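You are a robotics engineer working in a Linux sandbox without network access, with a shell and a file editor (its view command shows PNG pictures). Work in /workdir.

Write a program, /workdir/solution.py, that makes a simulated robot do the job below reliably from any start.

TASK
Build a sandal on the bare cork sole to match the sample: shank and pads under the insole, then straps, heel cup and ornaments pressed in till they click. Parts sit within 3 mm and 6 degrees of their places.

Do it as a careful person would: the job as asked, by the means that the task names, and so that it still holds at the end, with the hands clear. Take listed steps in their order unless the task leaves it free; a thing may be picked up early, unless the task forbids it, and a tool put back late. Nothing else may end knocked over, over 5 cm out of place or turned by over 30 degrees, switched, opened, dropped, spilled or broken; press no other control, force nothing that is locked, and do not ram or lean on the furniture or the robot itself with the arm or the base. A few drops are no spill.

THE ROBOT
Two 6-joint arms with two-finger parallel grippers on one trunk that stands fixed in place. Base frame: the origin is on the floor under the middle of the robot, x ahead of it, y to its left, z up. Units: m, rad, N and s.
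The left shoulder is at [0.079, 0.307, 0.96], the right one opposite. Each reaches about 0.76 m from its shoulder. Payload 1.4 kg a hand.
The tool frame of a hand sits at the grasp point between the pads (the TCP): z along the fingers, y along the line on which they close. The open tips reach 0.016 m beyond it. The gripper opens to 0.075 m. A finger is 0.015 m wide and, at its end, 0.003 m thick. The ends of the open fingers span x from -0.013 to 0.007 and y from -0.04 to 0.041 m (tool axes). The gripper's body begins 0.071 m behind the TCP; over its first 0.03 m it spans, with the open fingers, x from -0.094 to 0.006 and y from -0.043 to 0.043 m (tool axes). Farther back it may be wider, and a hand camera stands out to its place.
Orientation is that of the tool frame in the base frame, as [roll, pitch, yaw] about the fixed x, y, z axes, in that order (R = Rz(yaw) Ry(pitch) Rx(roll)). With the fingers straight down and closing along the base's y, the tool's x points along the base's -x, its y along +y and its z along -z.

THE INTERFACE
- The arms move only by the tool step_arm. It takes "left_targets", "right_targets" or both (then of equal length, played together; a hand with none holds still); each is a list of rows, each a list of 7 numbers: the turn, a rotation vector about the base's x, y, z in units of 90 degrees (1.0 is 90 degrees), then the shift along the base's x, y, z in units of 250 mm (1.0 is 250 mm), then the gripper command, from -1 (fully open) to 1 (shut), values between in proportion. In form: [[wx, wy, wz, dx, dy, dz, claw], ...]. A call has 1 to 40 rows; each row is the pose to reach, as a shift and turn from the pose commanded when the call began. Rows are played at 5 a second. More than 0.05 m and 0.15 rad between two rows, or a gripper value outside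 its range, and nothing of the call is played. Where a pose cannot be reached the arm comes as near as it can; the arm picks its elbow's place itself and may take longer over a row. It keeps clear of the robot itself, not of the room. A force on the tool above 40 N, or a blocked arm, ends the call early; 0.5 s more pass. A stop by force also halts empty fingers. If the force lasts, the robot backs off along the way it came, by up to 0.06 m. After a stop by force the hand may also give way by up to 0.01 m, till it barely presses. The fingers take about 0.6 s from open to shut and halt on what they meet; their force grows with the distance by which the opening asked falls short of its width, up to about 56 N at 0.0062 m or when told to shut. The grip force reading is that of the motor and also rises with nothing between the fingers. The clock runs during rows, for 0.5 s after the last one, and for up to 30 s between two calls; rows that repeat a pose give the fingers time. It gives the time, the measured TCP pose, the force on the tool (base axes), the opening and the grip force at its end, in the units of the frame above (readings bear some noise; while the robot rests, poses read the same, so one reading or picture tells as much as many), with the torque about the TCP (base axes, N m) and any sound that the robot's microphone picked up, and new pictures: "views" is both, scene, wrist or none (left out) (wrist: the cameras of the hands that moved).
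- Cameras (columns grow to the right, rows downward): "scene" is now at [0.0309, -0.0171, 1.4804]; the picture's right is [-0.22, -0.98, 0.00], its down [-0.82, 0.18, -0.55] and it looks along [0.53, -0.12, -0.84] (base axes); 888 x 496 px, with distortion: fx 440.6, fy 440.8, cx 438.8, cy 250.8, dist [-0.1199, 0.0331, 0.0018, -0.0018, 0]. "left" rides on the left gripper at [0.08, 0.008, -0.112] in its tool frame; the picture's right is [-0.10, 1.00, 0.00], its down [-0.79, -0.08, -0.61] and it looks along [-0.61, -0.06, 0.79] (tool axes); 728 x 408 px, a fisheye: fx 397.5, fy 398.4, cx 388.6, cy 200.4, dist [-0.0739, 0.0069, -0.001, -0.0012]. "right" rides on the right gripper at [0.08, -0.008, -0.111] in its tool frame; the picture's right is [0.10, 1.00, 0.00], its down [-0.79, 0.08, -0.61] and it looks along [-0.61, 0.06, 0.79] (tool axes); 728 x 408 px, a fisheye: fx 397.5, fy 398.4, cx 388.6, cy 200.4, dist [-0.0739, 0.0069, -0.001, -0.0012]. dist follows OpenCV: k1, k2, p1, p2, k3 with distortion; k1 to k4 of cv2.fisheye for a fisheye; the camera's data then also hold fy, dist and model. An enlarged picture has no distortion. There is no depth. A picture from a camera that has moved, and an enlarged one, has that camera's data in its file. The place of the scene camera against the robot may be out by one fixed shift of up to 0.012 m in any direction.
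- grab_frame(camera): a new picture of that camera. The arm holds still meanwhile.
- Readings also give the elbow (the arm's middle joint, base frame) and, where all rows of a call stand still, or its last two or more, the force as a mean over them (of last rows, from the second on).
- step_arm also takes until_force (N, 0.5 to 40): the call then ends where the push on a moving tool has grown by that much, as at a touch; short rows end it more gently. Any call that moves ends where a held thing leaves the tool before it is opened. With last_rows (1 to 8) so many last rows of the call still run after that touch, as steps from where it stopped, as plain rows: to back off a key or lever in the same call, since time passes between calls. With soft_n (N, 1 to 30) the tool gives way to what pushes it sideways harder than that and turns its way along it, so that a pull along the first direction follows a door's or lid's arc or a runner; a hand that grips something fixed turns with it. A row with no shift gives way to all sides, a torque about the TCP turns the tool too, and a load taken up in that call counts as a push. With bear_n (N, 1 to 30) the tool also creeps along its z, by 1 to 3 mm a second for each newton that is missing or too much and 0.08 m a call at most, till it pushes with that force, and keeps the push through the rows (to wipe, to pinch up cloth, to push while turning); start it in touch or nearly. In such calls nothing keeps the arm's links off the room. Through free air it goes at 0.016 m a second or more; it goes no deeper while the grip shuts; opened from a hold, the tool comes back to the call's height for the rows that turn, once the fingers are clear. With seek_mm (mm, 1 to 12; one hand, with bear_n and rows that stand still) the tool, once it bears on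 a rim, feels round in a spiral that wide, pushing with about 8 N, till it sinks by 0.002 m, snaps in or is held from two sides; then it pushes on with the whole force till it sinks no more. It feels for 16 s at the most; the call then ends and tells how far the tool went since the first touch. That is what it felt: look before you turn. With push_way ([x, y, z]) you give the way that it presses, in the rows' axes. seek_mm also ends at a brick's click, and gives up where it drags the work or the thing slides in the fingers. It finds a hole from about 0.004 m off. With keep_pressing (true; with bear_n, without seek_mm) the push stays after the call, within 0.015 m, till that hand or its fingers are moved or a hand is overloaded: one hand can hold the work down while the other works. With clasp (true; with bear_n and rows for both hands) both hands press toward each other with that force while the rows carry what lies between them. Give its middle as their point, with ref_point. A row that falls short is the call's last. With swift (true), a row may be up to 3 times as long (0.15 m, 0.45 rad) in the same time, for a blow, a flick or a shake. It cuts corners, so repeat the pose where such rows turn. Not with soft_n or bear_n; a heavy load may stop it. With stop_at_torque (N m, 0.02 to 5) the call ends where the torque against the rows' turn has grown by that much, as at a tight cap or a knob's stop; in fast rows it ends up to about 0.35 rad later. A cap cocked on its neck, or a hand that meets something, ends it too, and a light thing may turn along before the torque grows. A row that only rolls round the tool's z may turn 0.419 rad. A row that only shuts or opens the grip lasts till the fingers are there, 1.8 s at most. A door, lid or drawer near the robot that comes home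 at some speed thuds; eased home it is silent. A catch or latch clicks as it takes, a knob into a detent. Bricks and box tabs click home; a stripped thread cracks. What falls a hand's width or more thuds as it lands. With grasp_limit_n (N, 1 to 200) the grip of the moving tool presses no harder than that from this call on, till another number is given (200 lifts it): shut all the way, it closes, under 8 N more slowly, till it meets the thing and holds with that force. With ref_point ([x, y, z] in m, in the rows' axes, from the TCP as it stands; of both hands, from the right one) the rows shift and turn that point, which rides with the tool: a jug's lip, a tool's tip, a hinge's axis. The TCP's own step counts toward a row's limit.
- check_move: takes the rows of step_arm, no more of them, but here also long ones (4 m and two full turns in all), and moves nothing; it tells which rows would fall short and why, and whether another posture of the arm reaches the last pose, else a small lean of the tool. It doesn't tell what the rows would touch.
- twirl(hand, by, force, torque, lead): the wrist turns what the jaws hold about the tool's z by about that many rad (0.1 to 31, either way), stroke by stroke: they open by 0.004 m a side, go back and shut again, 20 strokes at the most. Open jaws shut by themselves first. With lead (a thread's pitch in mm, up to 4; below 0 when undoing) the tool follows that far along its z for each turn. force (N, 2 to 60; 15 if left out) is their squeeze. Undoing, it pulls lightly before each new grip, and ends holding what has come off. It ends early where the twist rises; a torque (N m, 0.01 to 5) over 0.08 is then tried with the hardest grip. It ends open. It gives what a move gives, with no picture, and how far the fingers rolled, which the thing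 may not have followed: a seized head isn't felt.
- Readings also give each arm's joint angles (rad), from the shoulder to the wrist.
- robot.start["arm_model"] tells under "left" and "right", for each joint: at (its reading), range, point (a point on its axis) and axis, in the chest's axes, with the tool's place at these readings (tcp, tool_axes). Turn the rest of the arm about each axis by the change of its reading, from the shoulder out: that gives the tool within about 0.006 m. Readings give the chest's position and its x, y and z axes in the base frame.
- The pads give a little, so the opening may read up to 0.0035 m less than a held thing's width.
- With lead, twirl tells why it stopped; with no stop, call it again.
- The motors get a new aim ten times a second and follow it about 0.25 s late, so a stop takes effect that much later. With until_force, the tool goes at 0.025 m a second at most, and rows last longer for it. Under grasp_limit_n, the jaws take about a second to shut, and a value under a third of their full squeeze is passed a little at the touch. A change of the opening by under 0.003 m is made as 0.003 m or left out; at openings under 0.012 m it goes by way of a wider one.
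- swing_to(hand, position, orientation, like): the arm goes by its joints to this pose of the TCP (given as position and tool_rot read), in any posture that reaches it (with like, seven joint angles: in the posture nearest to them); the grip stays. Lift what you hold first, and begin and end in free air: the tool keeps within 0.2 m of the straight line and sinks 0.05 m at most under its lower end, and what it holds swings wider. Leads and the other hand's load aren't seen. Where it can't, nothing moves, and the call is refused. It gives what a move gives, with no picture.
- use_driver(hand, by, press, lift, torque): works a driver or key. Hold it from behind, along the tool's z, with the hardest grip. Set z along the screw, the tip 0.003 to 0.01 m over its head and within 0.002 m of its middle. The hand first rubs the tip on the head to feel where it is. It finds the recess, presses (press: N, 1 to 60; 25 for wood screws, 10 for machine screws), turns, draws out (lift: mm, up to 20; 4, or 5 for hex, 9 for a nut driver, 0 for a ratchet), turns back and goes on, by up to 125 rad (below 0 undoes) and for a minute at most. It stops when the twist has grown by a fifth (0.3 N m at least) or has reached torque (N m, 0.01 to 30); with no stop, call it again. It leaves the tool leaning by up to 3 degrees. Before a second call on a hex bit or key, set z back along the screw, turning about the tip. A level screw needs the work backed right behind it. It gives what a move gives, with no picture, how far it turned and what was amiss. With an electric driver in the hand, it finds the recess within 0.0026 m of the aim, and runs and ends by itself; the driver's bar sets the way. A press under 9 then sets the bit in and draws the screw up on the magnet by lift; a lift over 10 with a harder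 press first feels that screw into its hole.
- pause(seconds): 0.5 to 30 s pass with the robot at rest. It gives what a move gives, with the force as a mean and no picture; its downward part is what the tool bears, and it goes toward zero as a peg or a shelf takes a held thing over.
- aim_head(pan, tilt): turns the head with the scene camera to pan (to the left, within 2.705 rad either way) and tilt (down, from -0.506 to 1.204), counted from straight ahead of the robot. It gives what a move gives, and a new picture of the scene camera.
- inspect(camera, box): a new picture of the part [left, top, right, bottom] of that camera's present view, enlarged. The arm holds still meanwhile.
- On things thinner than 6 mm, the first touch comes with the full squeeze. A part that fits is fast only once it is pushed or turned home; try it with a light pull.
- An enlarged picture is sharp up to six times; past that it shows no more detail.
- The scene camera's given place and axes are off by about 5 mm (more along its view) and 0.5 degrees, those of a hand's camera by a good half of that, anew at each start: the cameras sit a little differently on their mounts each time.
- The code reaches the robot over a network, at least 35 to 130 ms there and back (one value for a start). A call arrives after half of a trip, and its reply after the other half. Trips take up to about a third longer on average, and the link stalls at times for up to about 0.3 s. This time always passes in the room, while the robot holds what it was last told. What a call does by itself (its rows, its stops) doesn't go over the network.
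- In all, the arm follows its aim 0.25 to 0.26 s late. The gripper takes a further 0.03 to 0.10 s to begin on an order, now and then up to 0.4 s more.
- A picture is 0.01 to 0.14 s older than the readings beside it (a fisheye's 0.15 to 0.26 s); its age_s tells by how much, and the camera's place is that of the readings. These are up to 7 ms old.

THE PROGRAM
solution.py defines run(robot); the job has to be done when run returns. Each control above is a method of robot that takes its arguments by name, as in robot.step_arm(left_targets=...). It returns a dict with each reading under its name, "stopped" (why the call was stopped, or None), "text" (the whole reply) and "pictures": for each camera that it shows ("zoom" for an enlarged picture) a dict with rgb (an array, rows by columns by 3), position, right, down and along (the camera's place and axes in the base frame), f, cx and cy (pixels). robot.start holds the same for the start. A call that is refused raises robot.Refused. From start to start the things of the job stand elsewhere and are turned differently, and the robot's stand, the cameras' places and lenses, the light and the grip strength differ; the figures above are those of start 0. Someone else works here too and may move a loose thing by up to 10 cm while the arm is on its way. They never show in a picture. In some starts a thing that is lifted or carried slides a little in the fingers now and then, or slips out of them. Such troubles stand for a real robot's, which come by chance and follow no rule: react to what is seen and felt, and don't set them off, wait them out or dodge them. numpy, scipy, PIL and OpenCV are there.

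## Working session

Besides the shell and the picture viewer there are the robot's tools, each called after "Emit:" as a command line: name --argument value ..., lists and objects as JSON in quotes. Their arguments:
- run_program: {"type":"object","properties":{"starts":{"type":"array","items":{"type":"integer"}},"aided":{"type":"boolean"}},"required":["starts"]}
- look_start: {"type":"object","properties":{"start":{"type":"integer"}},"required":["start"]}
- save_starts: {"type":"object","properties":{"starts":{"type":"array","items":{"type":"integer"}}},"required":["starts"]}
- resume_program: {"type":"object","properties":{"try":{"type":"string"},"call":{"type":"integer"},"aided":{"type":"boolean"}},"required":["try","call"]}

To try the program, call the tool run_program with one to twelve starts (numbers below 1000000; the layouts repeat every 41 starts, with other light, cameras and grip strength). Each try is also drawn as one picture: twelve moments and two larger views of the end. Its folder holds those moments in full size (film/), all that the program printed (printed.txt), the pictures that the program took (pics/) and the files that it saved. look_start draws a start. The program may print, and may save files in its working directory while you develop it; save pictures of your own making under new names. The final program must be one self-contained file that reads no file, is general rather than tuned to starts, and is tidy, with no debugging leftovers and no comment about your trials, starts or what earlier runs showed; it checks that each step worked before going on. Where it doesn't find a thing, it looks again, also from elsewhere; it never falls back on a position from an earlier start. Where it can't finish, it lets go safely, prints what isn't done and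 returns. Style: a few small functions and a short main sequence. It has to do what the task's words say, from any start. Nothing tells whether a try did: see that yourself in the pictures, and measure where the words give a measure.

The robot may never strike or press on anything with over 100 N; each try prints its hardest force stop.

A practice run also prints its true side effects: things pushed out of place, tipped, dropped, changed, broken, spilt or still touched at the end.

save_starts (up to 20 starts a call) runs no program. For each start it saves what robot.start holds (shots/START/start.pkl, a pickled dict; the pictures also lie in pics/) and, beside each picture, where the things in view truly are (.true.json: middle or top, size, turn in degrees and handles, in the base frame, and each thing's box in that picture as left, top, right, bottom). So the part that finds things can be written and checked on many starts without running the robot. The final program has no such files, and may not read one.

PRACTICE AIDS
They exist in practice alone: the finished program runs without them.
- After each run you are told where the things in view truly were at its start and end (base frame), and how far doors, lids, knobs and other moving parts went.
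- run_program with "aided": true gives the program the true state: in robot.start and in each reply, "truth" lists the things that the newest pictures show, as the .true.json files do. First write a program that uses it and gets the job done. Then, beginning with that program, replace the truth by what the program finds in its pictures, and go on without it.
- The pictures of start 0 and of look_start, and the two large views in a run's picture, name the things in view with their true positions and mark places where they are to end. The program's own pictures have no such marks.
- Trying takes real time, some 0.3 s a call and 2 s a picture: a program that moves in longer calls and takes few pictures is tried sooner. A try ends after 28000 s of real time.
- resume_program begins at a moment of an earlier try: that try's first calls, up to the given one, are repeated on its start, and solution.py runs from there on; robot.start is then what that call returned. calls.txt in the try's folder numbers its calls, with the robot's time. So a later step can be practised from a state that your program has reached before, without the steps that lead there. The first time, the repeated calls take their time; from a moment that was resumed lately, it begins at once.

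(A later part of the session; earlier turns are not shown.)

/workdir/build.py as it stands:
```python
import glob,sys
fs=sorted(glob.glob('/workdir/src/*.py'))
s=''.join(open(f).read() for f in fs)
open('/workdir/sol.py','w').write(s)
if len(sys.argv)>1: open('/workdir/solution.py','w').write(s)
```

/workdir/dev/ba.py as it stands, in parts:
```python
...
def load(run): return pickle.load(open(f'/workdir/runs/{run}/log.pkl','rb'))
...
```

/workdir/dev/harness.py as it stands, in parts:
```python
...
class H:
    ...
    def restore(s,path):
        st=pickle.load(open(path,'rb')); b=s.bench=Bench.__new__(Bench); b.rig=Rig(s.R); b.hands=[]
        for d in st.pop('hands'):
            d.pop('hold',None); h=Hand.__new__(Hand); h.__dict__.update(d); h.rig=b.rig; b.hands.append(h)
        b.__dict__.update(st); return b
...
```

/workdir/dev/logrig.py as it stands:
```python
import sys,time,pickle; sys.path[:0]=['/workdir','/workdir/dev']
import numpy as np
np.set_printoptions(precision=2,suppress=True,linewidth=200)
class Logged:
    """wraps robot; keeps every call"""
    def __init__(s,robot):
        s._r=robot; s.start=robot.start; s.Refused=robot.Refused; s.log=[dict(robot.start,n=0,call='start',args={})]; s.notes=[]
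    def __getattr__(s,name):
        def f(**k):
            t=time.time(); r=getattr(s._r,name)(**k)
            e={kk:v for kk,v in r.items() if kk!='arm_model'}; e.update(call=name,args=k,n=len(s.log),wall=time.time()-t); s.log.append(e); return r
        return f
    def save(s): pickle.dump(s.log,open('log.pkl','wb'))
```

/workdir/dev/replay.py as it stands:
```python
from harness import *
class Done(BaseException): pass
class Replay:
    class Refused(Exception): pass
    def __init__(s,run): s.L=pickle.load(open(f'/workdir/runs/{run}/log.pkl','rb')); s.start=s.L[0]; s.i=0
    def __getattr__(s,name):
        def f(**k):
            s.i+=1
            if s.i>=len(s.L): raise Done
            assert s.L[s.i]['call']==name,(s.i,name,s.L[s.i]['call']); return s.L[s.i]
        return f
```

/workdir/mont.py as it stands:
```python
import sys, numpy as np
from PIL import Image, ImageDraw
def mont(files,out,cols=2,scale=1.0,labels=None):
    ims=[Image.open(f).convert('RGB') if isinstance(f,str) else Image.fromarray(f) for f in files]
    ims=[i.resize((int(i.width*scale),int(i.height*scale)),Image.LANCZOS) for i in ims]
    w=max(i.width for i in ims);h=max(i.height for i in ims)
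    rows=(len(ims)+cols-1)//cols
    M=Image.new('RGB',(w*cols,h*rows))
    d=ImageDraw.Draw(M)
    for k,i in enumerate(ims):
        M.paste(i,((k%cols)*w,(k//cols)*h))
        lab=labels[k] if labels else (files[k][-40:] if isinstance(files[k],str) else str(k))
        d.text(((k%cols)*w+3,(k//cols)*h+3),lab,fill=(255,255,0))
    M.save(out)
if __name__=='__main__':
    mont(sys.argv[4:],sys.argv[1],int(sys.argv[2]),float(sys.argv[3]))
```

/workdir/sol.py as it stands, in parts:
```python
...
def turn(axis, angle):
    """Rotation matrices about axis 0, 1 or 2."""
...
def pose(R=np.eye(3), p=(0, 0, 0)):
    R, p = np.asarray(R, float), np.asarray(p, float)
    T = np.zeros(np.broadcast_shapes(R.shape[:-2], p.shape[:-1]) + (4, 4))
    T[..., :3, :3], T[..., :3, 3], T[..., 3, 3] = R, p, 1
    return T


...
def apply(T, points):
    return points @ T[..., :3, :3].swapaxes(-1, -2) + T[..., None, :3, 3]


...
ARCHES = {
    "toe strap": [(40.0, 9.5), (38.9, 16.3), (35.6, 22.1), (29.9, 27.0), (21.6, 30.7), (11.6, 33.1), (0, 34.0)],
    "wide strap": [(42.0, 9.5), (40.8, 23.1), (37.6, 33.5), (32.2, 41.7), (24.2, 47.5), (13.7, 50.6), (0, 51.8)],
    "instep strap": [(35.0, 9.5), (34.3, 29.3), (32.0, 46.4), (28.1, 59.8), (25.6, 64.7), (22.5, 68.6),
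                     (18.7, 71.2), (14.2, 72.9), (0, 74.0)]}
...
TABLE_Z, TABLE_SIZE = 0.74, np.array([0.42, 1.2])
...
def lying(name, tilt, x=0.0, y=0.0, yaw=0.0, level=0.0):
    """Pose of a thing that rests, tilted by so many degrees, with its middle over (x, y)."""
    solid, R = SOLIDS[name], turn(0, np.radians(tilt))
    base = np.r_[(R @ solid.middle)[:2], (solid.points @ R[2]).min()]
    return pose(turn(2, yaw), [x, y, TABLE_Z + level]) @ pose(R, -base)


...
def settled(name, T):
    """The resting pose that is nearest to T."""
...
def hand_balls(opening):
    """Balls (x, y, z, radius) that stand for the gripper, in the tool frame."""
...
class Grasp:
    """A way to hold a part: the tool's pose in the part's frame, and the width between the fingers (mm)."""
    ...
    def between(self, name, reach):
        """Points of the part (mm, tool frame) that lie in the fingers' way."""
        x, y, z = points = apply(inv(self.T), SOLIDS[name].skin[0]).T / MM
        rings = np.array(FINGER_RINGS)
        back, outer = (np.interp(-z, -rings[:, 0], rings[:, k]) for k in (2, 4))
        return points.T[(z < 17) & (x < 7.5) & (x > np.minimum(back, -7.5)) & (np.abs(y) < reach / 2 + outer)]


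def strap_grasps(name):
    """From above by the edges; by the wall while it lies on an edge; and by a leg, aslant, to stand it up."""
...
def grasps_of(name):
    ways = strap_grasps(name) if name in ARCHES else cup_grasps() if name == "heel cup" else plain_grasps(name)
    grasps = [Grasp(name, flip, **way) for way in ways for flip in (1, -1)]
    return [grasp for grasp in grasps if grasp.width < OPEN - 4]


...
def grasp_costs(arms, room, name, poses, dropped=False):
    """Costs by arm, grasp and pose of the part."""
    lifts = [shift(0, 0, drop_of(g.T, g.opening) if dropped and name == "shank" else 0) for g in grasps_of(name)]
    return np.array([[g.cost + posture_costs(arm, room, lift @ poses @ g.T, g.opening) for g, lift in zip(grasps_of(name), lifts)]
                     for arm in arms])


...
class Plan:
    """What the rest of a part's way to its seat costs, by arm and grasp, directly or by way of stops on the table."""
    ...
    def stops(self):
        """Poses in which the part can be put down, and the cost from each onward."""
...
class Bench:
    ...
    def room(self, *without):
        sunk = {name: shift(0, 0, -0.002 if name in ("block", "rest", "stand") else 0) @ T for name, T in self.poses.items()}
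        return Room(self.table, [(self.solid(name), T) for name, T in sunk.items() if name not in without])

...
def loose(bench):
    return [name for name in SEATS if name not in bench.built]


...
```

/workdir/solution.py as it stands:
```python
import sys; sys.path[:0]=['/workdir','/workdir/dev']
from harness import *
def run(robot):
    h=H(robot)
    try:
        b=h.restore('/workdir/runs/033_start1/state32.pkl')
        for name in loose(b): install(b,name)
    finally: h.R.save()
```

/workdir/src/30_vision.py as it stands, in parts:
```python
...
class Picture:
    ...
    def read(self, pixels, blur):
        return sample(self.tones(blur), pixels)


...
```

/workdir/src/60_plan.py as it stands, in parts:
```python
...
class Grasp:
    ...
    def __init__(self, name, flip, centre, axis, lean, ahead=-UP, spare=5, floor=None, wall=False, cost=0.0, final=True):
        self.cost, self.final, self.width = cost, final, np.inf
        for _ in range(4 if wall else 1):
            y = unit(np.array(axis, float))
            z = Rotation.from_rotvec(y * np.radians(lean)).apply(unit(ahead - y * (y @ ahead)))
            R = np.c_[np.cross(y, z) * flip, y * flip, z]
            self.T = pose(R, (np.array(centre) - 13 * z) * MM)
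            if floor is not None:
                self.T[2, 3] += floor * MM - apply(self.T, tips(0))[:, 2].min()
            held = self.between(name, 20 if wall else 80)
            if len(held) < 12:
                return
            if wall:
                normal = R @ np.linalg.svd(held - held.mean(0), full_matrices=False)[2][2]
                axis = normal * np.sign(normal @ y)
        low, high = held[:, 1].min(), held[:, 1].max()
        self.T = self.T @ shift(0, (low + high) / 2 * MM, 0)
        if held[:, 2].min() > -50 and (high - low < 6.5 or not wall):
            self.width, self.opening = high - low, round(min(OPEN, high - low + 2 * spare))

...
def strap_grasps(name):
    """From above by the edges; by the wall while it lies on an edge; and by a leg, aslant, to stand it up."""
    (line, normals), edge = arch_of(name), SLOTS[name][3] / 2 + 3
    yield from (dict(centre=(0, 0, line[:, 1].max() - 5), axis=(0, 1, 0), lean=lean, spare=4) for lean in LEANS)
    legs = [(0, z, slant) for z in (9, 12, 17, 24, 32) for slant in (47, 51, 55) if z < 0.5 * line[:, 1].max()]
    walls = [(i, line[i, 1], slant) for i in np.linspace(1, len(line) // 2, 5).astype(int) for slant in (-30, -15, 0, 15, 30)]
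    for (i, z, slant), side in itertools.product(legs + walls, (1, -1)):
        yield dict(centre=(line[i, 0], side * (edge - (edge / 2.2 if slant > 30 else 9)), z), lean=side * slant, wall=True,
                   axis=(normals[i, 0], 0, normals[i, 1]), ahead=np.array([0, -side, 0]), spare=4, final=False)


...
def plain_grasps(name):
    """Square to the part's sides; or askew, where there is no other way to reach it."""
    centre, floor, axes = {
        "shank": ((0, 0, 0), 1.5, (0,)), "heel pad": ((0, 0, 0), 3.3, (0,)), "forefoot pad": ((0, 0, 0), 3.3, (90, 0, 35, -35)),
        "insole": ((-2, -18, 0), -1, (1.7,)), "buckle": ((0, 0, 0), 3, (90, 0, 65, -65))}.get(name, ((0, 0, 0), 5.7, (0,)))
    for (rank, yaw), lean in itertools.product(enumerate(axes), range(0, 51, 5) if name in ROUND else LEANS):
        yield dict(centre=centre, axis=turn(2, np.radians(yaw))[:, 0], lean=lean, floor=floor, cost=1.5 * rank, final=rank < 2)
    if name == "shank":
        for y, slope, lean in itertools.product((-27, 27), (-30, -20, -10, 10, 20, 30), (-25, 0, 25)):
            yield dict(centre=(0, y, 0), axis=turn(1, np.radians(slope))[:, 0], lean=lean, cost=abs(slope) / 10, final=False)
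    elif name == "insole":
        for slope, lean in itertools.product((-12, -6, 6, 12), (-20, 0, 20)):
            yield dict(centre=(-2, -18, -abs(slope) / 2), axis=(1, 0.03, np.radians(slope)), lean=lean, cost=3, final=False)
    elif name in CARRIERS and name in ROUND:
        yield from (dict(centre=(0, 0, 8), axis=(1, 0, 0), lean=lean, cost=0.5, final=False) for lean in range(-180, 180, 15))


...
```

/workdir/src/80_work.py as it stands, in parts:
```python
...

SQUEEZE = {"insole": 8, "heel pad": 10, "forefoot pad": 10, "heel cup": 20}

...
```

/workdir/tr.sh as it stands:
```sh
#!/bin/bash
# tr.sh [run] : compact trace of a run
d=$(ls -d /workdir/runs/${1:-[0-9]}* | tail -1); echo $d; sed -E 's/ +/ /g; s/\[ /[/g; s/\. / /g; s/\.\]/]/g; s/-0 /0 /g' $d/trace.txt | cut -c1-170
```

Emit:
resume_program --try "033_start1" --call 153 --aided true

```text
start 1: the program crashed; ended at 296 s after 9 calls; force stops 0; side effects: none; picture: runs/034_start1/film.png
truly, at the start (base frame, m): cork sole middle [0.469, -0.041, 0.757], turned -180.0 degrees; shoe shank middle [0.551, 0.269, 0.755], turned 153.0 degrees; heel pad middle [0.648, 0.252, 0.744], turned 70.0 degrees; forefoot pad middle [0.463, 0.159, 0.744], turned -9.0 degrees; leather insole middle [0.344, 0.203, 0.756], turned 174.0 degrees; heel cup middle [0.467, -0.251, 0.763], turned 175.0 degrees; toe strap middle [0.341, -0.083, 0.749], turned 13.0 degrees; wide strap middle [0.309, -0.253, 0.757], turned -78.0 degrees; instep strap middle [0.621, -0.466, 0.753], turned -133.0 degrees; small dome stud middle [0.367, -0.228, 0.747], turned -10.0 degrees; sandal buckle middle [0.601, -0.367, 0.762], turned 178.0 degrees; large dome stud middle [0.514, -0.439, 0.747], turned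 -109.0 degrees; insole rest middle [0.344, 0.204, 0.747], turned -96.0 degrees; vacuum flask middle [0.4, -0.82, 1.086], turned 0.0 degrees; ornament stand middle [0.564, -0.366, 0.749], turned -92.0 degrees; shank block middle [0.551, 0.269, 0.746], turned -117.0 degrees
truly, at the end (base frame, m): cork sole middle [0.469, -0.04, 0.757], turned -180.0 degrees; shoe shank middle [0.471, -0.024, 0.768], turned 1.0 degrees; heel pad middle [0.47, 0.05, 0.766], turned 80.0 degrees; forefoot pad middle [0.469, -0.095, 0.766], turned 0.0 degrees; leather insole middle [0.4, 0.155, 0.748], turned 165.0 degrees; heel cup middle [0.467, -0.251, 0.763], turned 175.0 degrees; toe strap middle [0.341, -0.083, 0.749], turned 13.0 degrees; wide strap middle [0.309, -0.253, 0.757], turned -78.0 degrees; instep strap middle [0.621, -0.466, 0.753], turned -133.0 degrees; small dome stud middle [0.367, -0.228, 0.747], turned -10.0 degrees; sandal buckle middle [0.601, -0.367, 0.762], turned 178.0 degrees; large dome stud middle [0.514, -0.439, 0.747], turned -109.0 degrees; insole rest middle [0.344, 0.204, 0.747], turned -96.0 degrees; shank block middle [0.551, 0.269, 0.746], turned -117.0 degrees; finished sandal middle [0.614, 0.021, 0.795], turned 174.0 degrees; sample sign middle [0.64, -0.255, 0.765], turned -90.0 degrees
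Traceback (most recent call last):
  File "solution.py", line 7, in run
    for name in loose(b): install(b,name)
                          ~~~~~~~^^^^^^^^
  File "/workdir/sol.py", line 1657, in install
    fit_in(bench, hand, grasp, inv(plan.seats[0]) @ goal)
    ~~~~~~^^^^^^^^^^^^^^^^^^^^^^^^^^^^^^^^^^^^^^^^^^^^^^^
  File "/workdir/sol.py", line 1635, in fit_in
    name, mouth = hand.held, set_in(bench, hand, twin)
                             ~~~~~~^^^^^^^^^^^^^^^^^^^
  File "/workdir/sol.py", line 1538, in set_in
    bench.travel(hand, hand.inverse(raised(mouth_of(hand, bench.poses["sole"] @ SEATS[name] @ twin), 0.012) @ inv(hand.hold))[0])
    ~~~~~~~~~~~~^^^^^^^^^^^^^^^^^^^^^^^^^^^^^^^^^^^^^^^^^^^^^^^^^^^^^^^^^^^^^^^^^^^^^^^^^^^^^^^^^^^^^^^^^^^^^^^^^^^^^^^^^^^^^^^^^
  File "/workdir/sol.py", line 1218, in travel
    hand.go(*route(hand, goal, self.room(), load))
    ~~~~~~~^^^^^^^^^^^^^^^^^^^^^^^^^^^^^^^^^^^^^^^
  File "/workdir/sol.py", line 894, in go
    raise Trouble("the arm was stopped")
sol.Trouble: the arm was stopped
```

```bash
cd /workdir && ./tr.sh | grep -v "sole . q 0.[89]\|hold .* q 0.[89]"
```

```text
/workdir/runs/034_start1
[5] at grasp [1.2 -0.5 0.9 1.8 -4.3 3.3]
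[6] gripped insole 62.6 64.07130789779622 9.2
[8] hold insole l q 0.75 n 221 [0.6 -2.9 0 -0.3 0.5 5.1]
```

```bash
cd /workdir && ./tr.sh; python3 - <<'E'
import pickle
L=pickle.load(open('/workdir/runs/034_start1/log.pkl','rb'))
for e in L[4:]:
    print(e['n'],e['call'],e.get('left_position'),e.get('left_width'),e.get('left_finger_force'),[ (t['centre'],t['yaw'],t['tilt']) for t in e.get('truth') or [] if t['name']=='leather insole'])
print(L[-1]['stopped']); print(L[-1]['text'][:600])
E
python3 mont.py v/m.png 2 0.8 runs/034_start1/f0004_insole.jpg runs/034_start1/f0008_hold*.jpg
```

```text
/workdir/runs/034_start1
[2] insole l q 0.96 n 239 [6.4 8 -1.6 0.2 0.2 -1.7]
[4] insole l q 0.92 n 252 [-0.1 -2.1 -1.1 -0.1 0 -0.2]
[5] at grasp [1.2 -0.5 0.9 1.8 -4.3 3.3]
[6] gripped insole 62.6 64.07130789779622 9.2
[8] hold insole l q 0.75 n 221 [0.6 -2.9 0 -0.3 0.5 5.1]
4 inspect None None None [([0.344, 0.203, 0.756], 174.0, 0)]
5 step_arm [0.3444, 0.228, 0.768] 0.074 0.1 [([0.344, 0.203, 0.756], 174.0, 0)]
6 step_arm [0.3445, 0.2277, 0.7681] 0.0626 9.2 [([0.342, 0.2, 0.756], 179.0, 0)]
7 step_arm [0.348, 0.2272, 0.795] 0.0626 9.3 [([0.346, 0.2, 0.783], 179.0, 1)]
8 inspect None None None [([0.346, 0.2, 0.783], 179.0, 1)]
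9 step_arm [0.4415, 0.1314, 0.8445] 0.034 0.0 [([0.4, 0.155, 0.748], 165.0, 10)]
stopped in row 6 (left hand): the held thing left the tool; the commanded pose is now the measured one
time_s: 296.4
left_position: [0.4415, 0.1314, 0.8445]
left_tool_rot: [-3.107, 0.343, 1.537]
left_ft_force: [0.5, 0.2, -0.5]
left_moment: [0.0, 0.01, -0.03]
left_width: 0.034
left_finger_force: 0.0
left_joint angles: [0.379, 0.621, 0.0, 1.536, 0.901, 1.237, -1.216]
left_elbow: [0.2211, 0.236, 1.175]
right_position: [0.1202, -0.4097, 1.0324]
right_tool_rot: [3.131, 0.216, 2.056]
right_ft_force: [0.2, -0.5, 0.4]
right_moment: [0.03, -0.03, 0.01]
right_width: 0.0746
right_finger_force: 0.0
right_joint angles: [-1.082, -0.552, 0.0, 1.99, 1.487, 1.56, 0.002]
right_elbow: [0.0049, -0.196, 1.185]
left
```

View /workdir/v/m.png

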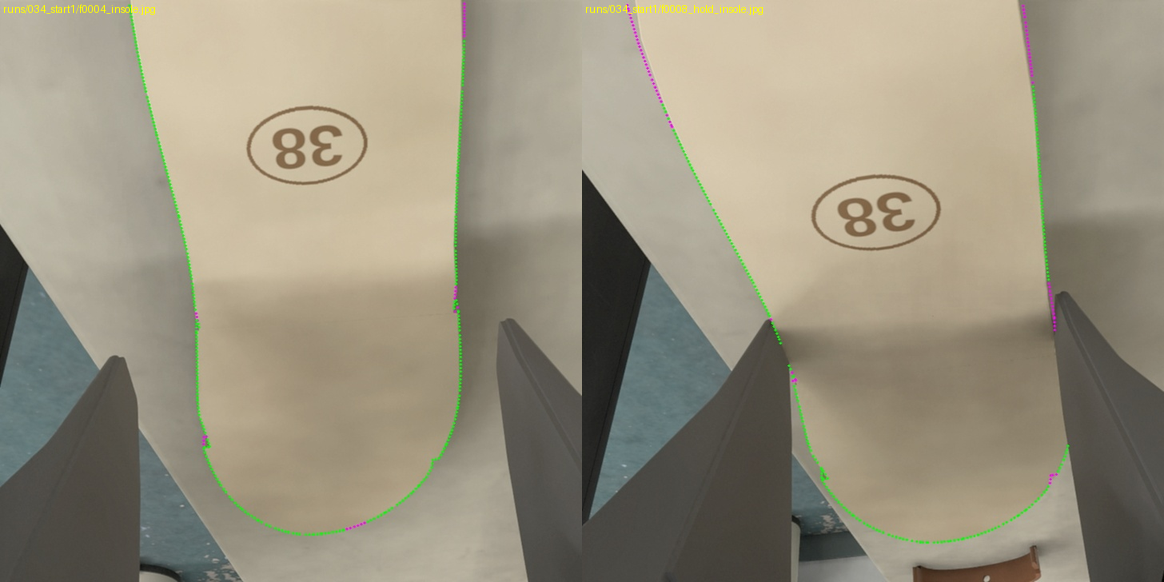

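```bash
cd /workdir && python3 - <<'E'
p='src/60_plan.py'; s=open(p).read()
s=s.replace('"insole": ((-2, -18, 0), -1, (1.7,))','"insole": ((-2, -18, 0), -3.5, (1.7,))')
s=s.replace('''    elif name == "insole":
''','''    elif name == "insole":
        yield from (dict(centre=centre, axis=(1, 0.03, 0), lean=lean, floor=0.8, cost=2 + abs(lean) / 5) for lean in range(-20, 21, 5))
''')
open(p,'w').write(s)
p='src/80_work.py'; s=open(p).read()
s=s.replace('SQUEEZE = {"insole": 8, "heel pad": 10, "forefoot pad": 10, "heel cup": 20}','SQUEEZE = {"insole": 20, "heel pad": 20, "forefoot pad": 20, "heel cup": 20}')
open(p,'w').write(s)
E
python3 build.py
```

```text
(no output)
```

Emit:
resume_program --try "033_start1" --call 153 --aided true

```text
start 1: the program crashed; ended at 317 s after 25 calls; force stops 0; side effects: none; picture: runs/035_start1/film.png
truly, at the start (base frame, m): cork sole middle [0.469, -0.041, 0.757], turned -180.0 degrees; shoe shank middle [0.551, 0.269, 0.755], turned 153.0 degrees; heel pad middle [0.648, 0.252, 0.744], turned 70.0 degrees; forefoot pad middle [0.463, 0.159, 0.744], turned -9.0 degrees; leather insole middle [0.344, 0.203, 0.756], turned 174.0 degrees; heel cup middle [0.467, -0.251, 0.763], turned 175.0 degrees; toe strap middle [0.341, -0.083, 0.749], turned 13.0 degrees; wide strap middle [0.309, -0.253, 0.757], turned -78.0 degrees; instep strap middle [0.621, -0.466, 0.753], turned -133.0 degrees; small dome stud middle [0.367, -0.228, 0.747], turned -10.0 degrees; sandal buckle middle [0.601, -0.367, 0.762], turned 178.0 degrees; large dome stud middle [0.514, -0.439, 0.747], turned -109.0 degrees; insole rest middle [0.344, 0.204, 0.747], turned -96.0 degrees; vacuum flask middle [0.4, -0.82, 1.086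], turned 0.0 degrees; ornament stand middle [0.564, -0.366, 0.749], turned -92.0 degrees; shank block middle [0.551, 0.269, 0.746], turned -117.0 degrees
truly, at the end (base frame, m): cork sole middle [0.469, -0.04, 0.757], turned -180.0 degrees; shoe shank middle [0.471, -0.024, 0.768], turned 1.0 degrees; heel pad middle [0.47, 0.05, 0.766], turned 80.0 degrees; forefoot pad middle [0.469, -0.095, 0.766], turned 0.0 degrees; leather insole middle [0.469, -0.041, 0.773], turned 180.0 degrees; heel cup middle [0.467, -0.251, 0.763], turned 175.0 degrees; toe strap middle [0.341, -0.083, 0.749], turned 13.0 degrees; wide strap middle [0.309, -0.253, 0.757], turned -78.0 degrees; instep strap middle [0.621, -0.466, 0.753], turned -133.0 degrees; small dome stud middle [0.367, -0.228, 0.747], turned -10.0 degrees; sandal buckle middle [0.601, -0.367, 0.762], turned 178.0 degrees; large dome stud middle [0.514, -0.439, 0.747], turned -109.0 degrees; finished sandal middle [0.614, 0.021, 0.795], turned 174.0 degrees; insole rest middle [0.344, 0.204, 0.747], turned -96.0 degrees; shank block middle [0.551, 0.269, 0.746], turned -117.0 degrees; sample sign middle [0.64, -0.255, 0.765], turned -90.0 degrees
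Traceback (most recent call last):
  File "solution.py", line 7, in run
    for name in loose(b): install(b,name)
                          ~~~~~~~^^^^^^^^
  File "/workdir/sol.py", line 1655, in install
    hand, grasp = pick(bench, name, plan)
                  ~~~~^^^^^^^^^^^^^^^^^^^
  File "/workdir/sol.py", line 1411, in pick
    hand, grasp, tool = approach(bench, name, plan)
                        ~~~~~~~~^^^^^^^^^^^^^^^^^^^
  File "/workdir/sol.py", line 1382, in approach
    hand, grasp, tool = plan.choose(bench.poses[name], bench.room(name), habit)
                        ~~~~~~~~~~~^^^^^^^^^^^^^^^^^^^^^^^^^^^^^^^^^^^^^^^^^^^^
  File "/workdir/sol.py", line 1124, in choose
    raise Trouble(f"no hand can get at the {self.name}")
sol.Trouble: no hand can get at the toe strap
```

```bash
cd /workdir && ./tr.sh | grep -v "sole . q 0.[89].* n [3-9]\|hold .* q 0.[89]"
```

```text
/workdir/runs/035_start1
[2] insole l q 0.96 n 241 [6.5 7.7 -1.5 0.3 0.1 -1.7]
[4] insole l q 0.92 n 262 [-0.3 -2.4 -0.9 0 0.1 -0.2]
[5] at grasp [0.5 -0.7 0.7 -3 -4.1 -2.7]
[6] gripped insole 62.79999999999999 64.07130789779622 16.0
[10] aim [-0.6 -1.7 -15.4 0.3 0.2 0 ] miss 5.7 tilt 0.7 TRUE [2 0 19] yaw 0.0 tilt 0
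[12] aim [-0.1 1 -4.5 0.1 0 -0.2] miss 1.4 tilt 0.3 TRUE [2 -4 9] yaw 0.0 tilt 0
[14] sole l q 0.96 n 100 [-1 1.4 -0.3 0.3 0.1 -0.1]
[14] aim [-2.6 2.4 -5.8 0.2 0.7 0.3] miss 2.0 tilt 0.5 TRUE [3 -3 10] yaw 0.0 tilt 0
[16] sole l q 0.99 n 102 [0.3 -1.6 0.7 -0.2 0 -0.1]
[16] aim [-0.5 -0.8 -3.7 -0.6 0.6 -0.1] miss 1.8 tilt 0.5 TRUE [2 -1 9] yaw 0.0 tilt 0
[18] sole l q 0.99 n 104 [-0.3 1.2 -0.6 0.1 0.1 0.1]
[18] aim [-2.3 2.5 -5.4 0.1 0.8 0 ] miss 1.7 tilt 0.7 TRUE [3 -3 9] yaw 0.0 tilt 0
[20] sole l q 1.00 n 100 [-0.4 0.3 -0.3 0.1 0.1 0 ]
[20] aim [-0.7 0.5 -4.2 -0.3 0.6 0 ] miss 0.6 tilt 0.6 TRUE [1 -2 8] yaw 0.0 tilt 0
[22] sole l q 0.97 n 123 [-0.4 -0.6 -0.1 0 0 -0.1]
[22] down [0.4 -0.2 -0.7 0.5 -0.3 0 ] TRUE [1 -1 3] yaw 0.0 tilt 1
[25] part insole l q 0.96 n 240 [0.2 0.8 0.6 -0.2 -0.4 -0.2]
[25] unseated 0.7518310798807284
[25] BUILT insole TRUE [0 -1 -0.1] yaw 0.0 tilt 0
[25] CHECKPOINT insole t 316.4 wall 35
```

```bash
cd /workdir; cat > /tmp/a.py <<'E'
import sys; sys.path[:0]=['/workdir','/workdir/dev']
from replay import *
os.chdir('/tmp'); h=H(Replay('035_start1')); b=h.restore('/workdir/runs/035_start1/state25.pkl')
for name in loose(b):
    t=time.time(); plan=Plan(b.hands,name,b.poses['sole']@SEATS[name],b.room(name)); T=b.poses[name]
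    costs=grasp_costs(b.hands,b.room(name),name,settled(name,T)@plan.twins)
    print(name,len(grasps_of(name)),'direct',np.isfinite(plan.ahead).sum(),'pick',np.isfinite(costs).sum(),'min',plan.ahead.min(),costs.min(),round(time.time()-t,1))
    try: plan.stops; print('  stops',len(plan.stops[0]),np.isfinite(plan.stops[1]).sum(),np.isfinite(plan.ahead).sum(),(costs+plan.ahead[...,None]).min(),round(time.time()-t,1))
    except Exception as e: print(e)
    b.built+=(name,)
E
python3 /tmp/a.py
```

```text
toe strap 80 direct 16 pick 69 min 1.138581707990575 0.40234758505037577 1.1
  stops 2304 1142 44 inf 1.6
wide strap 118 direct 18 pick 47 min 1.1378927610679461 0.2518860773658098 1.0
  stops 2160 2148 236 16.568367650055407 2.0
instep strap 123 direct 18 pick 20 min 1.2958098203971393 1.1500556928339856 1.1
  stops 2016 2000 230 10.69388174731687 2.1
heel cup 134 direct 43 pick 20 min 1.4767567055506352 0.26359373074215536 1.2
  stops 1224 1224 265 12.786446422973855 2.2
small stud 70 direct 32 pick 404 min 1.6588850840904015 0.47506259352486957 0.6
  stops 432 432 64 2.1415117744297825 0.8
buckle 88 direct 44 pick 24 min 2.139003749131574 1.0868102715671972 0.7
  stops 648 648 162 3.3993303135140325 1.2
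large stud 70 direct 37 pick 326 min 1.8778213434360442 0.5535499448816992 0.7
  stops 432 432 64 2.5317749946443384 0.9
```

```bash
cd /workdir && cat > /tmp/a.py <<'E'
import sys; sys.path[:0]=['/workdir','/workdir/dev']
from harness import *
for name in ARCHES:
  print(name)
  for way in strap_grasps(name):
    if abs(way['lean'])<40 or not way.get('wall') or way['lean']<0: continue
    g=Grasp(name,1,**way); 
    for flip in (1,-1):
      g=Grasp(name,flip,**way)
      if not np.isfinite(g.width): print('  ',np.round(way['centre'],1),way['lean'],flip,'no'); continue
      balls=hand_balls(g.opening); out=[]
      for P in (lying(name,90),lying(name,6),lying(name,6)@pose(turn(2,np.pi))):
        T=P@g.T; out.append(((apply(T,balls[:,:3])[:,2]-balls[:,3]).min()-TABLE_Z)*1e3); out.append(np.degrees(np.arccos(-T[2,2])))
      held=g.between(name,20)
      print('  ',np.round(way['centre'],1),way['lean'],flip,'w',round(g.width,1),'n',len(held),'h/tilt lying,standing',np.round(out,1))
  if name=='toe strap': continue
  break
E
python3 /tmp/a.py
```

```text
toe strap
   [40.   4.9  9. ] 47 1 no
   [40.   4.9  9. ] 47 -1 w 6.2 n 392 h/tilt lying,standing [  4.7  47.1  -0.3  39.6 -21.2  51.1]
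   [40.   4.9  9. ] 51 1 no
   [40.   4.9  9. ] 51 -1 no
   [40.   4.9  9. ] 55 1 no
   [40.   4.9  9. ] 55 -1 no
   [40.   4.9 12. ] 47 1 no
   [40.   4.9 12. ] 47 -1 no
   [40.   4.9 12. ] 51 1 no
   [40.   4.9 12. ] 51 -1 no
   [40.   4.9 12. ] 55 1 no
   [40.   4.9 12. ] 55 -1 no
wide strap
   [42.   9.3  9. ] 47 1 w 3.3 n 428 h/tilt lying,standing [   7.6   47.  -170.2  131.  -189.4  143. ]
   [42.   9.3  9. ] 47 -1 w 4.4 n 577 h/tilt lying,standing [ 17.6  47.    2.6  37.3 -14.3  49.2]
   [42.   9.3  9. ] 51 1 no
   [42.   9.3  9. ] 51 -1 w 5.0 n 618 h/tilt lying,standing [17.5 51.   2.7 33.4 -6.5 45.3]
   [42.   9.3  9. ] 55 1 no
   [42.   9.3  9. ] 55 -1 w 5.3 n 673 h/tilt lying,standing [ 7.  55.   2.8 29.6  0.1 41.5]
   [42.   9.3 12. ] 47 1 no
   [42.   9.3 12. ] 47 -1 w 5.0 n 583 h/tilt lying,standing [ 17.6  47.    5.2  37.5 -12.3  49.4]
   [42.   9.3 12. ] 51 1 no
   [42.   9.3 12. ] 51 -1 w 5.0 n 625 h/tilt lying,standing [17.4 51.   5.3 33.8 -4.4 45.6]
   [42.   9.3 12. ] 55 1 no
   [42.   9.3 12. ] 55 -1 w 5.9 n 683 h/tilt lying,standing [ 7.  55.   5.3 30.2  2.6 41.9]
   [42.   9.3 17. ] 47 1 no
   [42.   9.3 17. ] 47 -1 w 5.4 n 590 h/tilt lying,standing [ 17.5  47.    9.4  38.3 -10.3  50.1]
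   [42.   9.3 17. ] 51 1 no
   [42.   9.3 17. ] 51 -1 w 6.0 n 622 h/tilt lying,standing [17.3 51.   9.4 35.  -2.7 46.5]
   [42.   9.3 17. ] 55 1 no
   [42.   9.3 17. ] 55 -1 no
   [42.   9.3 24. ] 47 1 no
   [42.   9.3 24. ] 47 -1 w 5.9 n 599 h/tilt lying,standing [17.3 47.  14.9 40.9 -9.2 52.2]
   [42.   9.3 24. ] 51 1 no
   [42.   9.3 24. ] 51 -1 no
   [42.   9.3 24. ] 55 1 no
   [42.   9.3 24. ] 55 -1 no
```

```bash
cd /workdir && python3 - <<'E'
p='src/60_plan.py'; s=open(p).read()
s=s.replace("(high - low < 6.5 or not wall)","(high - low < 8.5 or not wall)")
s=s.replace("for z in (9, 12, 17, 24, 32) for slant in (47, 51, 55) if z < 0.5 * line[:, 1].max()]","for z in (11, 13, 17, 24, 32) for slant in (43, 47, 51, 55) if z < 0.5 * line[:, 1].max()]")
open(p,'w').write(s)
E
python3 build.py; sed -i "s/    for flip in (1,-1):/    for flip in (-1,):/; s/  if name=='toe strap': continue//" /tmp/a.py; python3 /tmp/a.py
```

```text
toe strap
   [40.   4.9 11. ] 43 -1 w 6.7 n 387 h/tilt lying,standing [  4.8  43.1  -3.4  44.3 -29.9  55.7]
   [40.   4.9 11. ] 47 -1 w 6.5 n 403 h/tilt lying,standing [  4.8  47.1   1.1  41.  -22.3  52.3]
   [40.   4.9 11. ] 51 -1 w 7.1 n 429 h/tilt lying,standing [  4.6  51.1   0.7  39.1 -16.7  49.8]
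   [40.   4.9 11. ] 55 -1 w 7.7 n 459 h/tilt lying,standing [ -5.4  55.1   0.4  37.4 -10.8  47.6]
   [40.   4.9 13. ] 43 -1 w 6.8 n 392 h/tilt lying,standing [  4.9  43.1  -4.4  45.8 -30.9  57. ]
   [40.   4.9 13. ] 47 -1 w 6.6 n 411 h/tilt lying,standing [  4.6  47.1   1.4  43.7 -25.1  54.5]
   [40.   4.9 13. ] 51 -1 w 7.5 n 436 h/tilt lying,standing [  4.4  51.1   1.9  41.6 -18.8  51.9]
   [40.   4.9 13. ] 55 -1 w 8.3 n 472 h/tilt lying,standing [ -5.5  55.2   1.5  40.4 -13.9  50.1]
```

```bash
cd /workdir && sed -i "s#033_start1/state32#035_start1/state25#" solution.py
```

```text
(no output)
```

Emit:
resume_program --try "035_start1" --call 178 --aided true

```text
start 1: the program crashed; ended at 357 s after 18 calls; force stops 0; side effects: none; picture: runs/036_start1/film.png
truly, at the start (base frame, m): cork sole middle [0.469, -0.041, 0.757], turned -180.0 degrees; shoe shank middle [0.551, 0.269, 0.755], turned 153.0 degrees; heel pad middle [0.648, 0.252, 0.744], turned 70.0 degrees; forefoot pad middle [0.463, 0.159, 0.744], turned -9.0 degrees; leather insole middle [0.344, 0.203, 0.756], turned 174.0 degrees; heel cup middle [0.467, -0.251, 0.763], turned 175.0 degrees; toe strap middle [0.341, -0.083, 0.749], turned 13.0 degrees; wide strap middle [0.309, -0.253, 0.757], turned -78.0 degrees; instep strap middle [0.621, -0.466, 0.753], turned -133.0 degrees; small dome stud middle [0.367, -0.228, 0.747], turned -10.0 degrees; sandal buckle middle [0.601, -0.367, 0.762], turned 178.0 degrees; large dome stud middle [0.514, -0.439, 0.747], turned -109.0 degrees; insole rest middle [0.344, 0.204, 0.747], turned -96.0 degrees; vacuum flask middle [0.4, -0.82, 1.086], turned 0.0 degrees; ornament stand middle [0.564, -0.366, 0.749], turned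 -92.0 degrees; shank block middle [0.551, 0.269, 0.746], turned -117.0 degrees
truly, at the end (base frame, m): cork sole middle [0.469, -0.04, 0.757], turned -180.0 degrees; shoe shank middle [0.471, -0.024, 0.768], turned 1.0 degrees; heel pad middle [0.47, 0.05, 0.766], turned 80.0 degrees; forefoot pad middle [0.469, -0.095, 0.766], turned 0.0 degrees; leather insole middle [0.47, -0.041, 0.776], turned -178.0 degrees; heel cup middle [0.467, -0.251, 0.763], turned 175.0 degrees; toe strap middle [0.337, -0.505, 0.749], turned -34.0 degrees; wide strap middle [0.309, -0.253, 0.757], turned -78.0 degrees; instep strap middle [0.621, -0.466, 0.753], turned -133.0 degrees; small dome stud middle [0.367, -0.228, 0.747], turned -10.0 degrees; sandal buckle middle [0.601, -0.367, 0.762], turned 178.0 degrees; large dome stud middle [0.514, -0.439, 0.747], turned -109.0 degrees; ornament stand middle [0.564, -0.366, 0.749], turned -92.0 degrees; sample sign middle [0.64, -0.255, 0.765], turned -90.0 degrees; vacuum flask middle [0.4, -0.82, 1.086], turned 0.0 degrees; insole rest middle [0.344, 0.204, 0.747], turned -96.0 degrees
Traceback (most recent call last):
  File "solution.py", line 7, in run
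    for name in loose(b): install(b,name)
                          ~~~~~~~^^^^^^^^
  File "/workdir/sol.py", line 1655, in install
    hand, grasp = pick(bench, name, plan)
                  ~~~~^^^^^^^^^^^^^^^^^^^
  File "/workdir/sol.py", line 1411, in pick
    hand, grasp, tool = approach(bench, name, plan)
                        ~~~~~~~~^^^^^^^^^^^^^^^^^^^
  File "/workdir/sol.py", line 1390, in approach
    raise Trouble(f"the {name} is not where it was")
sol.Trouble: the toe strap is not where it was
```

```bash
cd /workdir && ./tr.sh | grep -v "sole . q 0.[89].* n [3-9]"
```

```text
/workdir/runs/036_start1
[5] toe strap r q 0.98 n 373 [-3.3 8.3 -1 0.2 -0.4 -2.8]
[5] sole r q 0.68 n 129 [-1.1 3.8 -1.5 0.6 -0.4 0.5]
[7] toe strap r q 0.96 n 337 [-0.3 -1.7 1.5 -0.1 0.4 1.8]
[8] at grasp [0.1 -0.1 -0.7 -1 0.4 0.6]
[9] gripped toe strap 4.0 6.450363341088886 31.3
[11] hold toe strap r q 0.73 n 302 [0.2 1.7 0.5 0 -0.2 -2.6]
[13] hold toe strap r q 0.95 n 302 [-0.6 -1.3 0.4 -0.6 0.4 1.3]
[14] put down [0.5 -0.1 2.3 -2.6 11.3 11.6]
[18] toe strap r q 0.13 n 374 [-16.8 -18.9 0 0 0 -0.2]
```

```bash
cd /workdir && cat > lg.py <<'E'
import pickle,sys,glob
d=sorted(glob.glob('/workdir/runs/'+sys.argv[1]+'*'))[-1]; L=pickle.load(open(d+'/log.pkl','rb')); a,b=int(sys.argv[2]),int(sys.argv[3]); names=sys.argv[4:]
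for e in L[a:b+1]:
    side='left' if 'left_targets' in e['args'] else 'right' if 'right_targets' in e['args'] else None
    if e['call']=='inspect': continue
    print(e['n'],e['call'][:4],side and side[0],side and len(e['args'][side+'_targets']),side and e[side+'_position'],side and e[side+'_width'],side and e[side+'_ft_force'],e.get('stopped') or '',*[f"{k}:{t['centre']} y{t['yaw']:.0f} t{t['tilt']}" for k in names for t in e.get('truth') or [] if k in t['name'] and 'rest' not in t['name']],*[l for l in e['text'].splitlines() if l.split(':')[0] not in e and not l.startswith(('left','right','chest','head','time'))][:3])
E
python3 lg.py 036 0 18 insole toe
```

```text
0 star None None None None None  insole:[0.47, -0.041, 0.776] y-178 t0 toe:[0.341, -0.083, 0.749] y13 t90
1 step l 20 [0.2401, 0.4375, 1.0364] 0.0736 [1.7, 0.4, 1.2]  insole:[0.47, -0.041, 0.776] y-178 t0 toe:[0.341, -0.083, 0.749] y13 t90
2 step l 10 [0.1118, 0.4011, 1.0291] 0.0736 [-1.1, -0.4, -1.6]  insole:[0.47, -0.041, 0.776] y-178 t0 toe:[0.341, -0.083, 0.749] y13 t90
3 step r 20 [0.3699, -0.1676, 0.834] 0.0596 [1.1, 0.5, 1.3]  insole:[0.47, -0.041, 0.776] y-178 t0 toe:[0.341, -0.083, 0.749] y13 t90
4 step r 4 [0.3628, -0.144, 0.8248] 0.0596 [-0.5, 0.4, -1.0]  insole:[0.47, -0.041, 0.776] y-178 t0 toe:[0.341, -0.083, 0.749] y13 t90
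6 step r 6 [0.3701, -0.0951, 0.7893] 0.014 [0.5, -0.2, 0.0]  insole:[0.47, -0.041, 0.776] y-178 t0 toe:[0.341, -0.083, 0.749] y13 t90
8 step r 8 [0.3747, -0.0699, 0.767] 0.014 [0.6, -0.9, 0.3]  insole:[0.47, -0.041, 0.776] y-178 t0 toe:[0.341, -0.083, 0.749] y13 t90
9 step r 2 [0.3746, -0.0697, 0.767] 0.004 [-0.9, 0.4, 0.9]  insole:[0.47, -0.041, 0.776] y-178 t0 toe:[0.34, -0.081, 0.749] y10 t90
10 step r 7 [0.3763, -0.0687, 0.7918] 0.004 [-1.0, -0.5, 0.1]  insole:[0.47, -0.041, 0.776] y-178 t0 toe:[0.342, -0.08, 0.774] y10 t90
12 step r 20 [0.3813, -0.5043, 0.7773] 0.004 [-0.7, -0.3, 0.8]  insole:[0.47, -0.041, 0.776] y-178 t0 toe:[0.347, -0.489, 0.776] y-37 t6
14 step r 10 [0.3827, -0.5054, 0.7591] 0.004 [0.3, -0.2, 1.3]  insole:[0.47, -0.041, 0.776] y-178 t0 toe:[0.348, -0.489, 0.758] y-38 t6
15 step r 2 [0.3836, -0.5052, 0.7588] 0.014 [-0.2, 0.3, 1.2]  insole:[0.47, -0.041, 0.776] y-178 t0 toe:[0.349, -0.487, 0.758] y-38 t0
16 step r 9 [0.391, -0.4839, 0.785] 0.014 [-1.0, -0.5, 0.8]  insole:[0.47, -0.041, 0.776] y-178 t0 toe:[0.337, -0.505, 0.749] y-34 t90
17 step r 18 [0.334, -0.4856, 0.8725] 0.0596 [0.1, -0.8, 0.1]  insole:[0.47, -0.041, 0.776] y-178 t0 toe:[0.337, -0.505, 0.749] y-34 t90
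```

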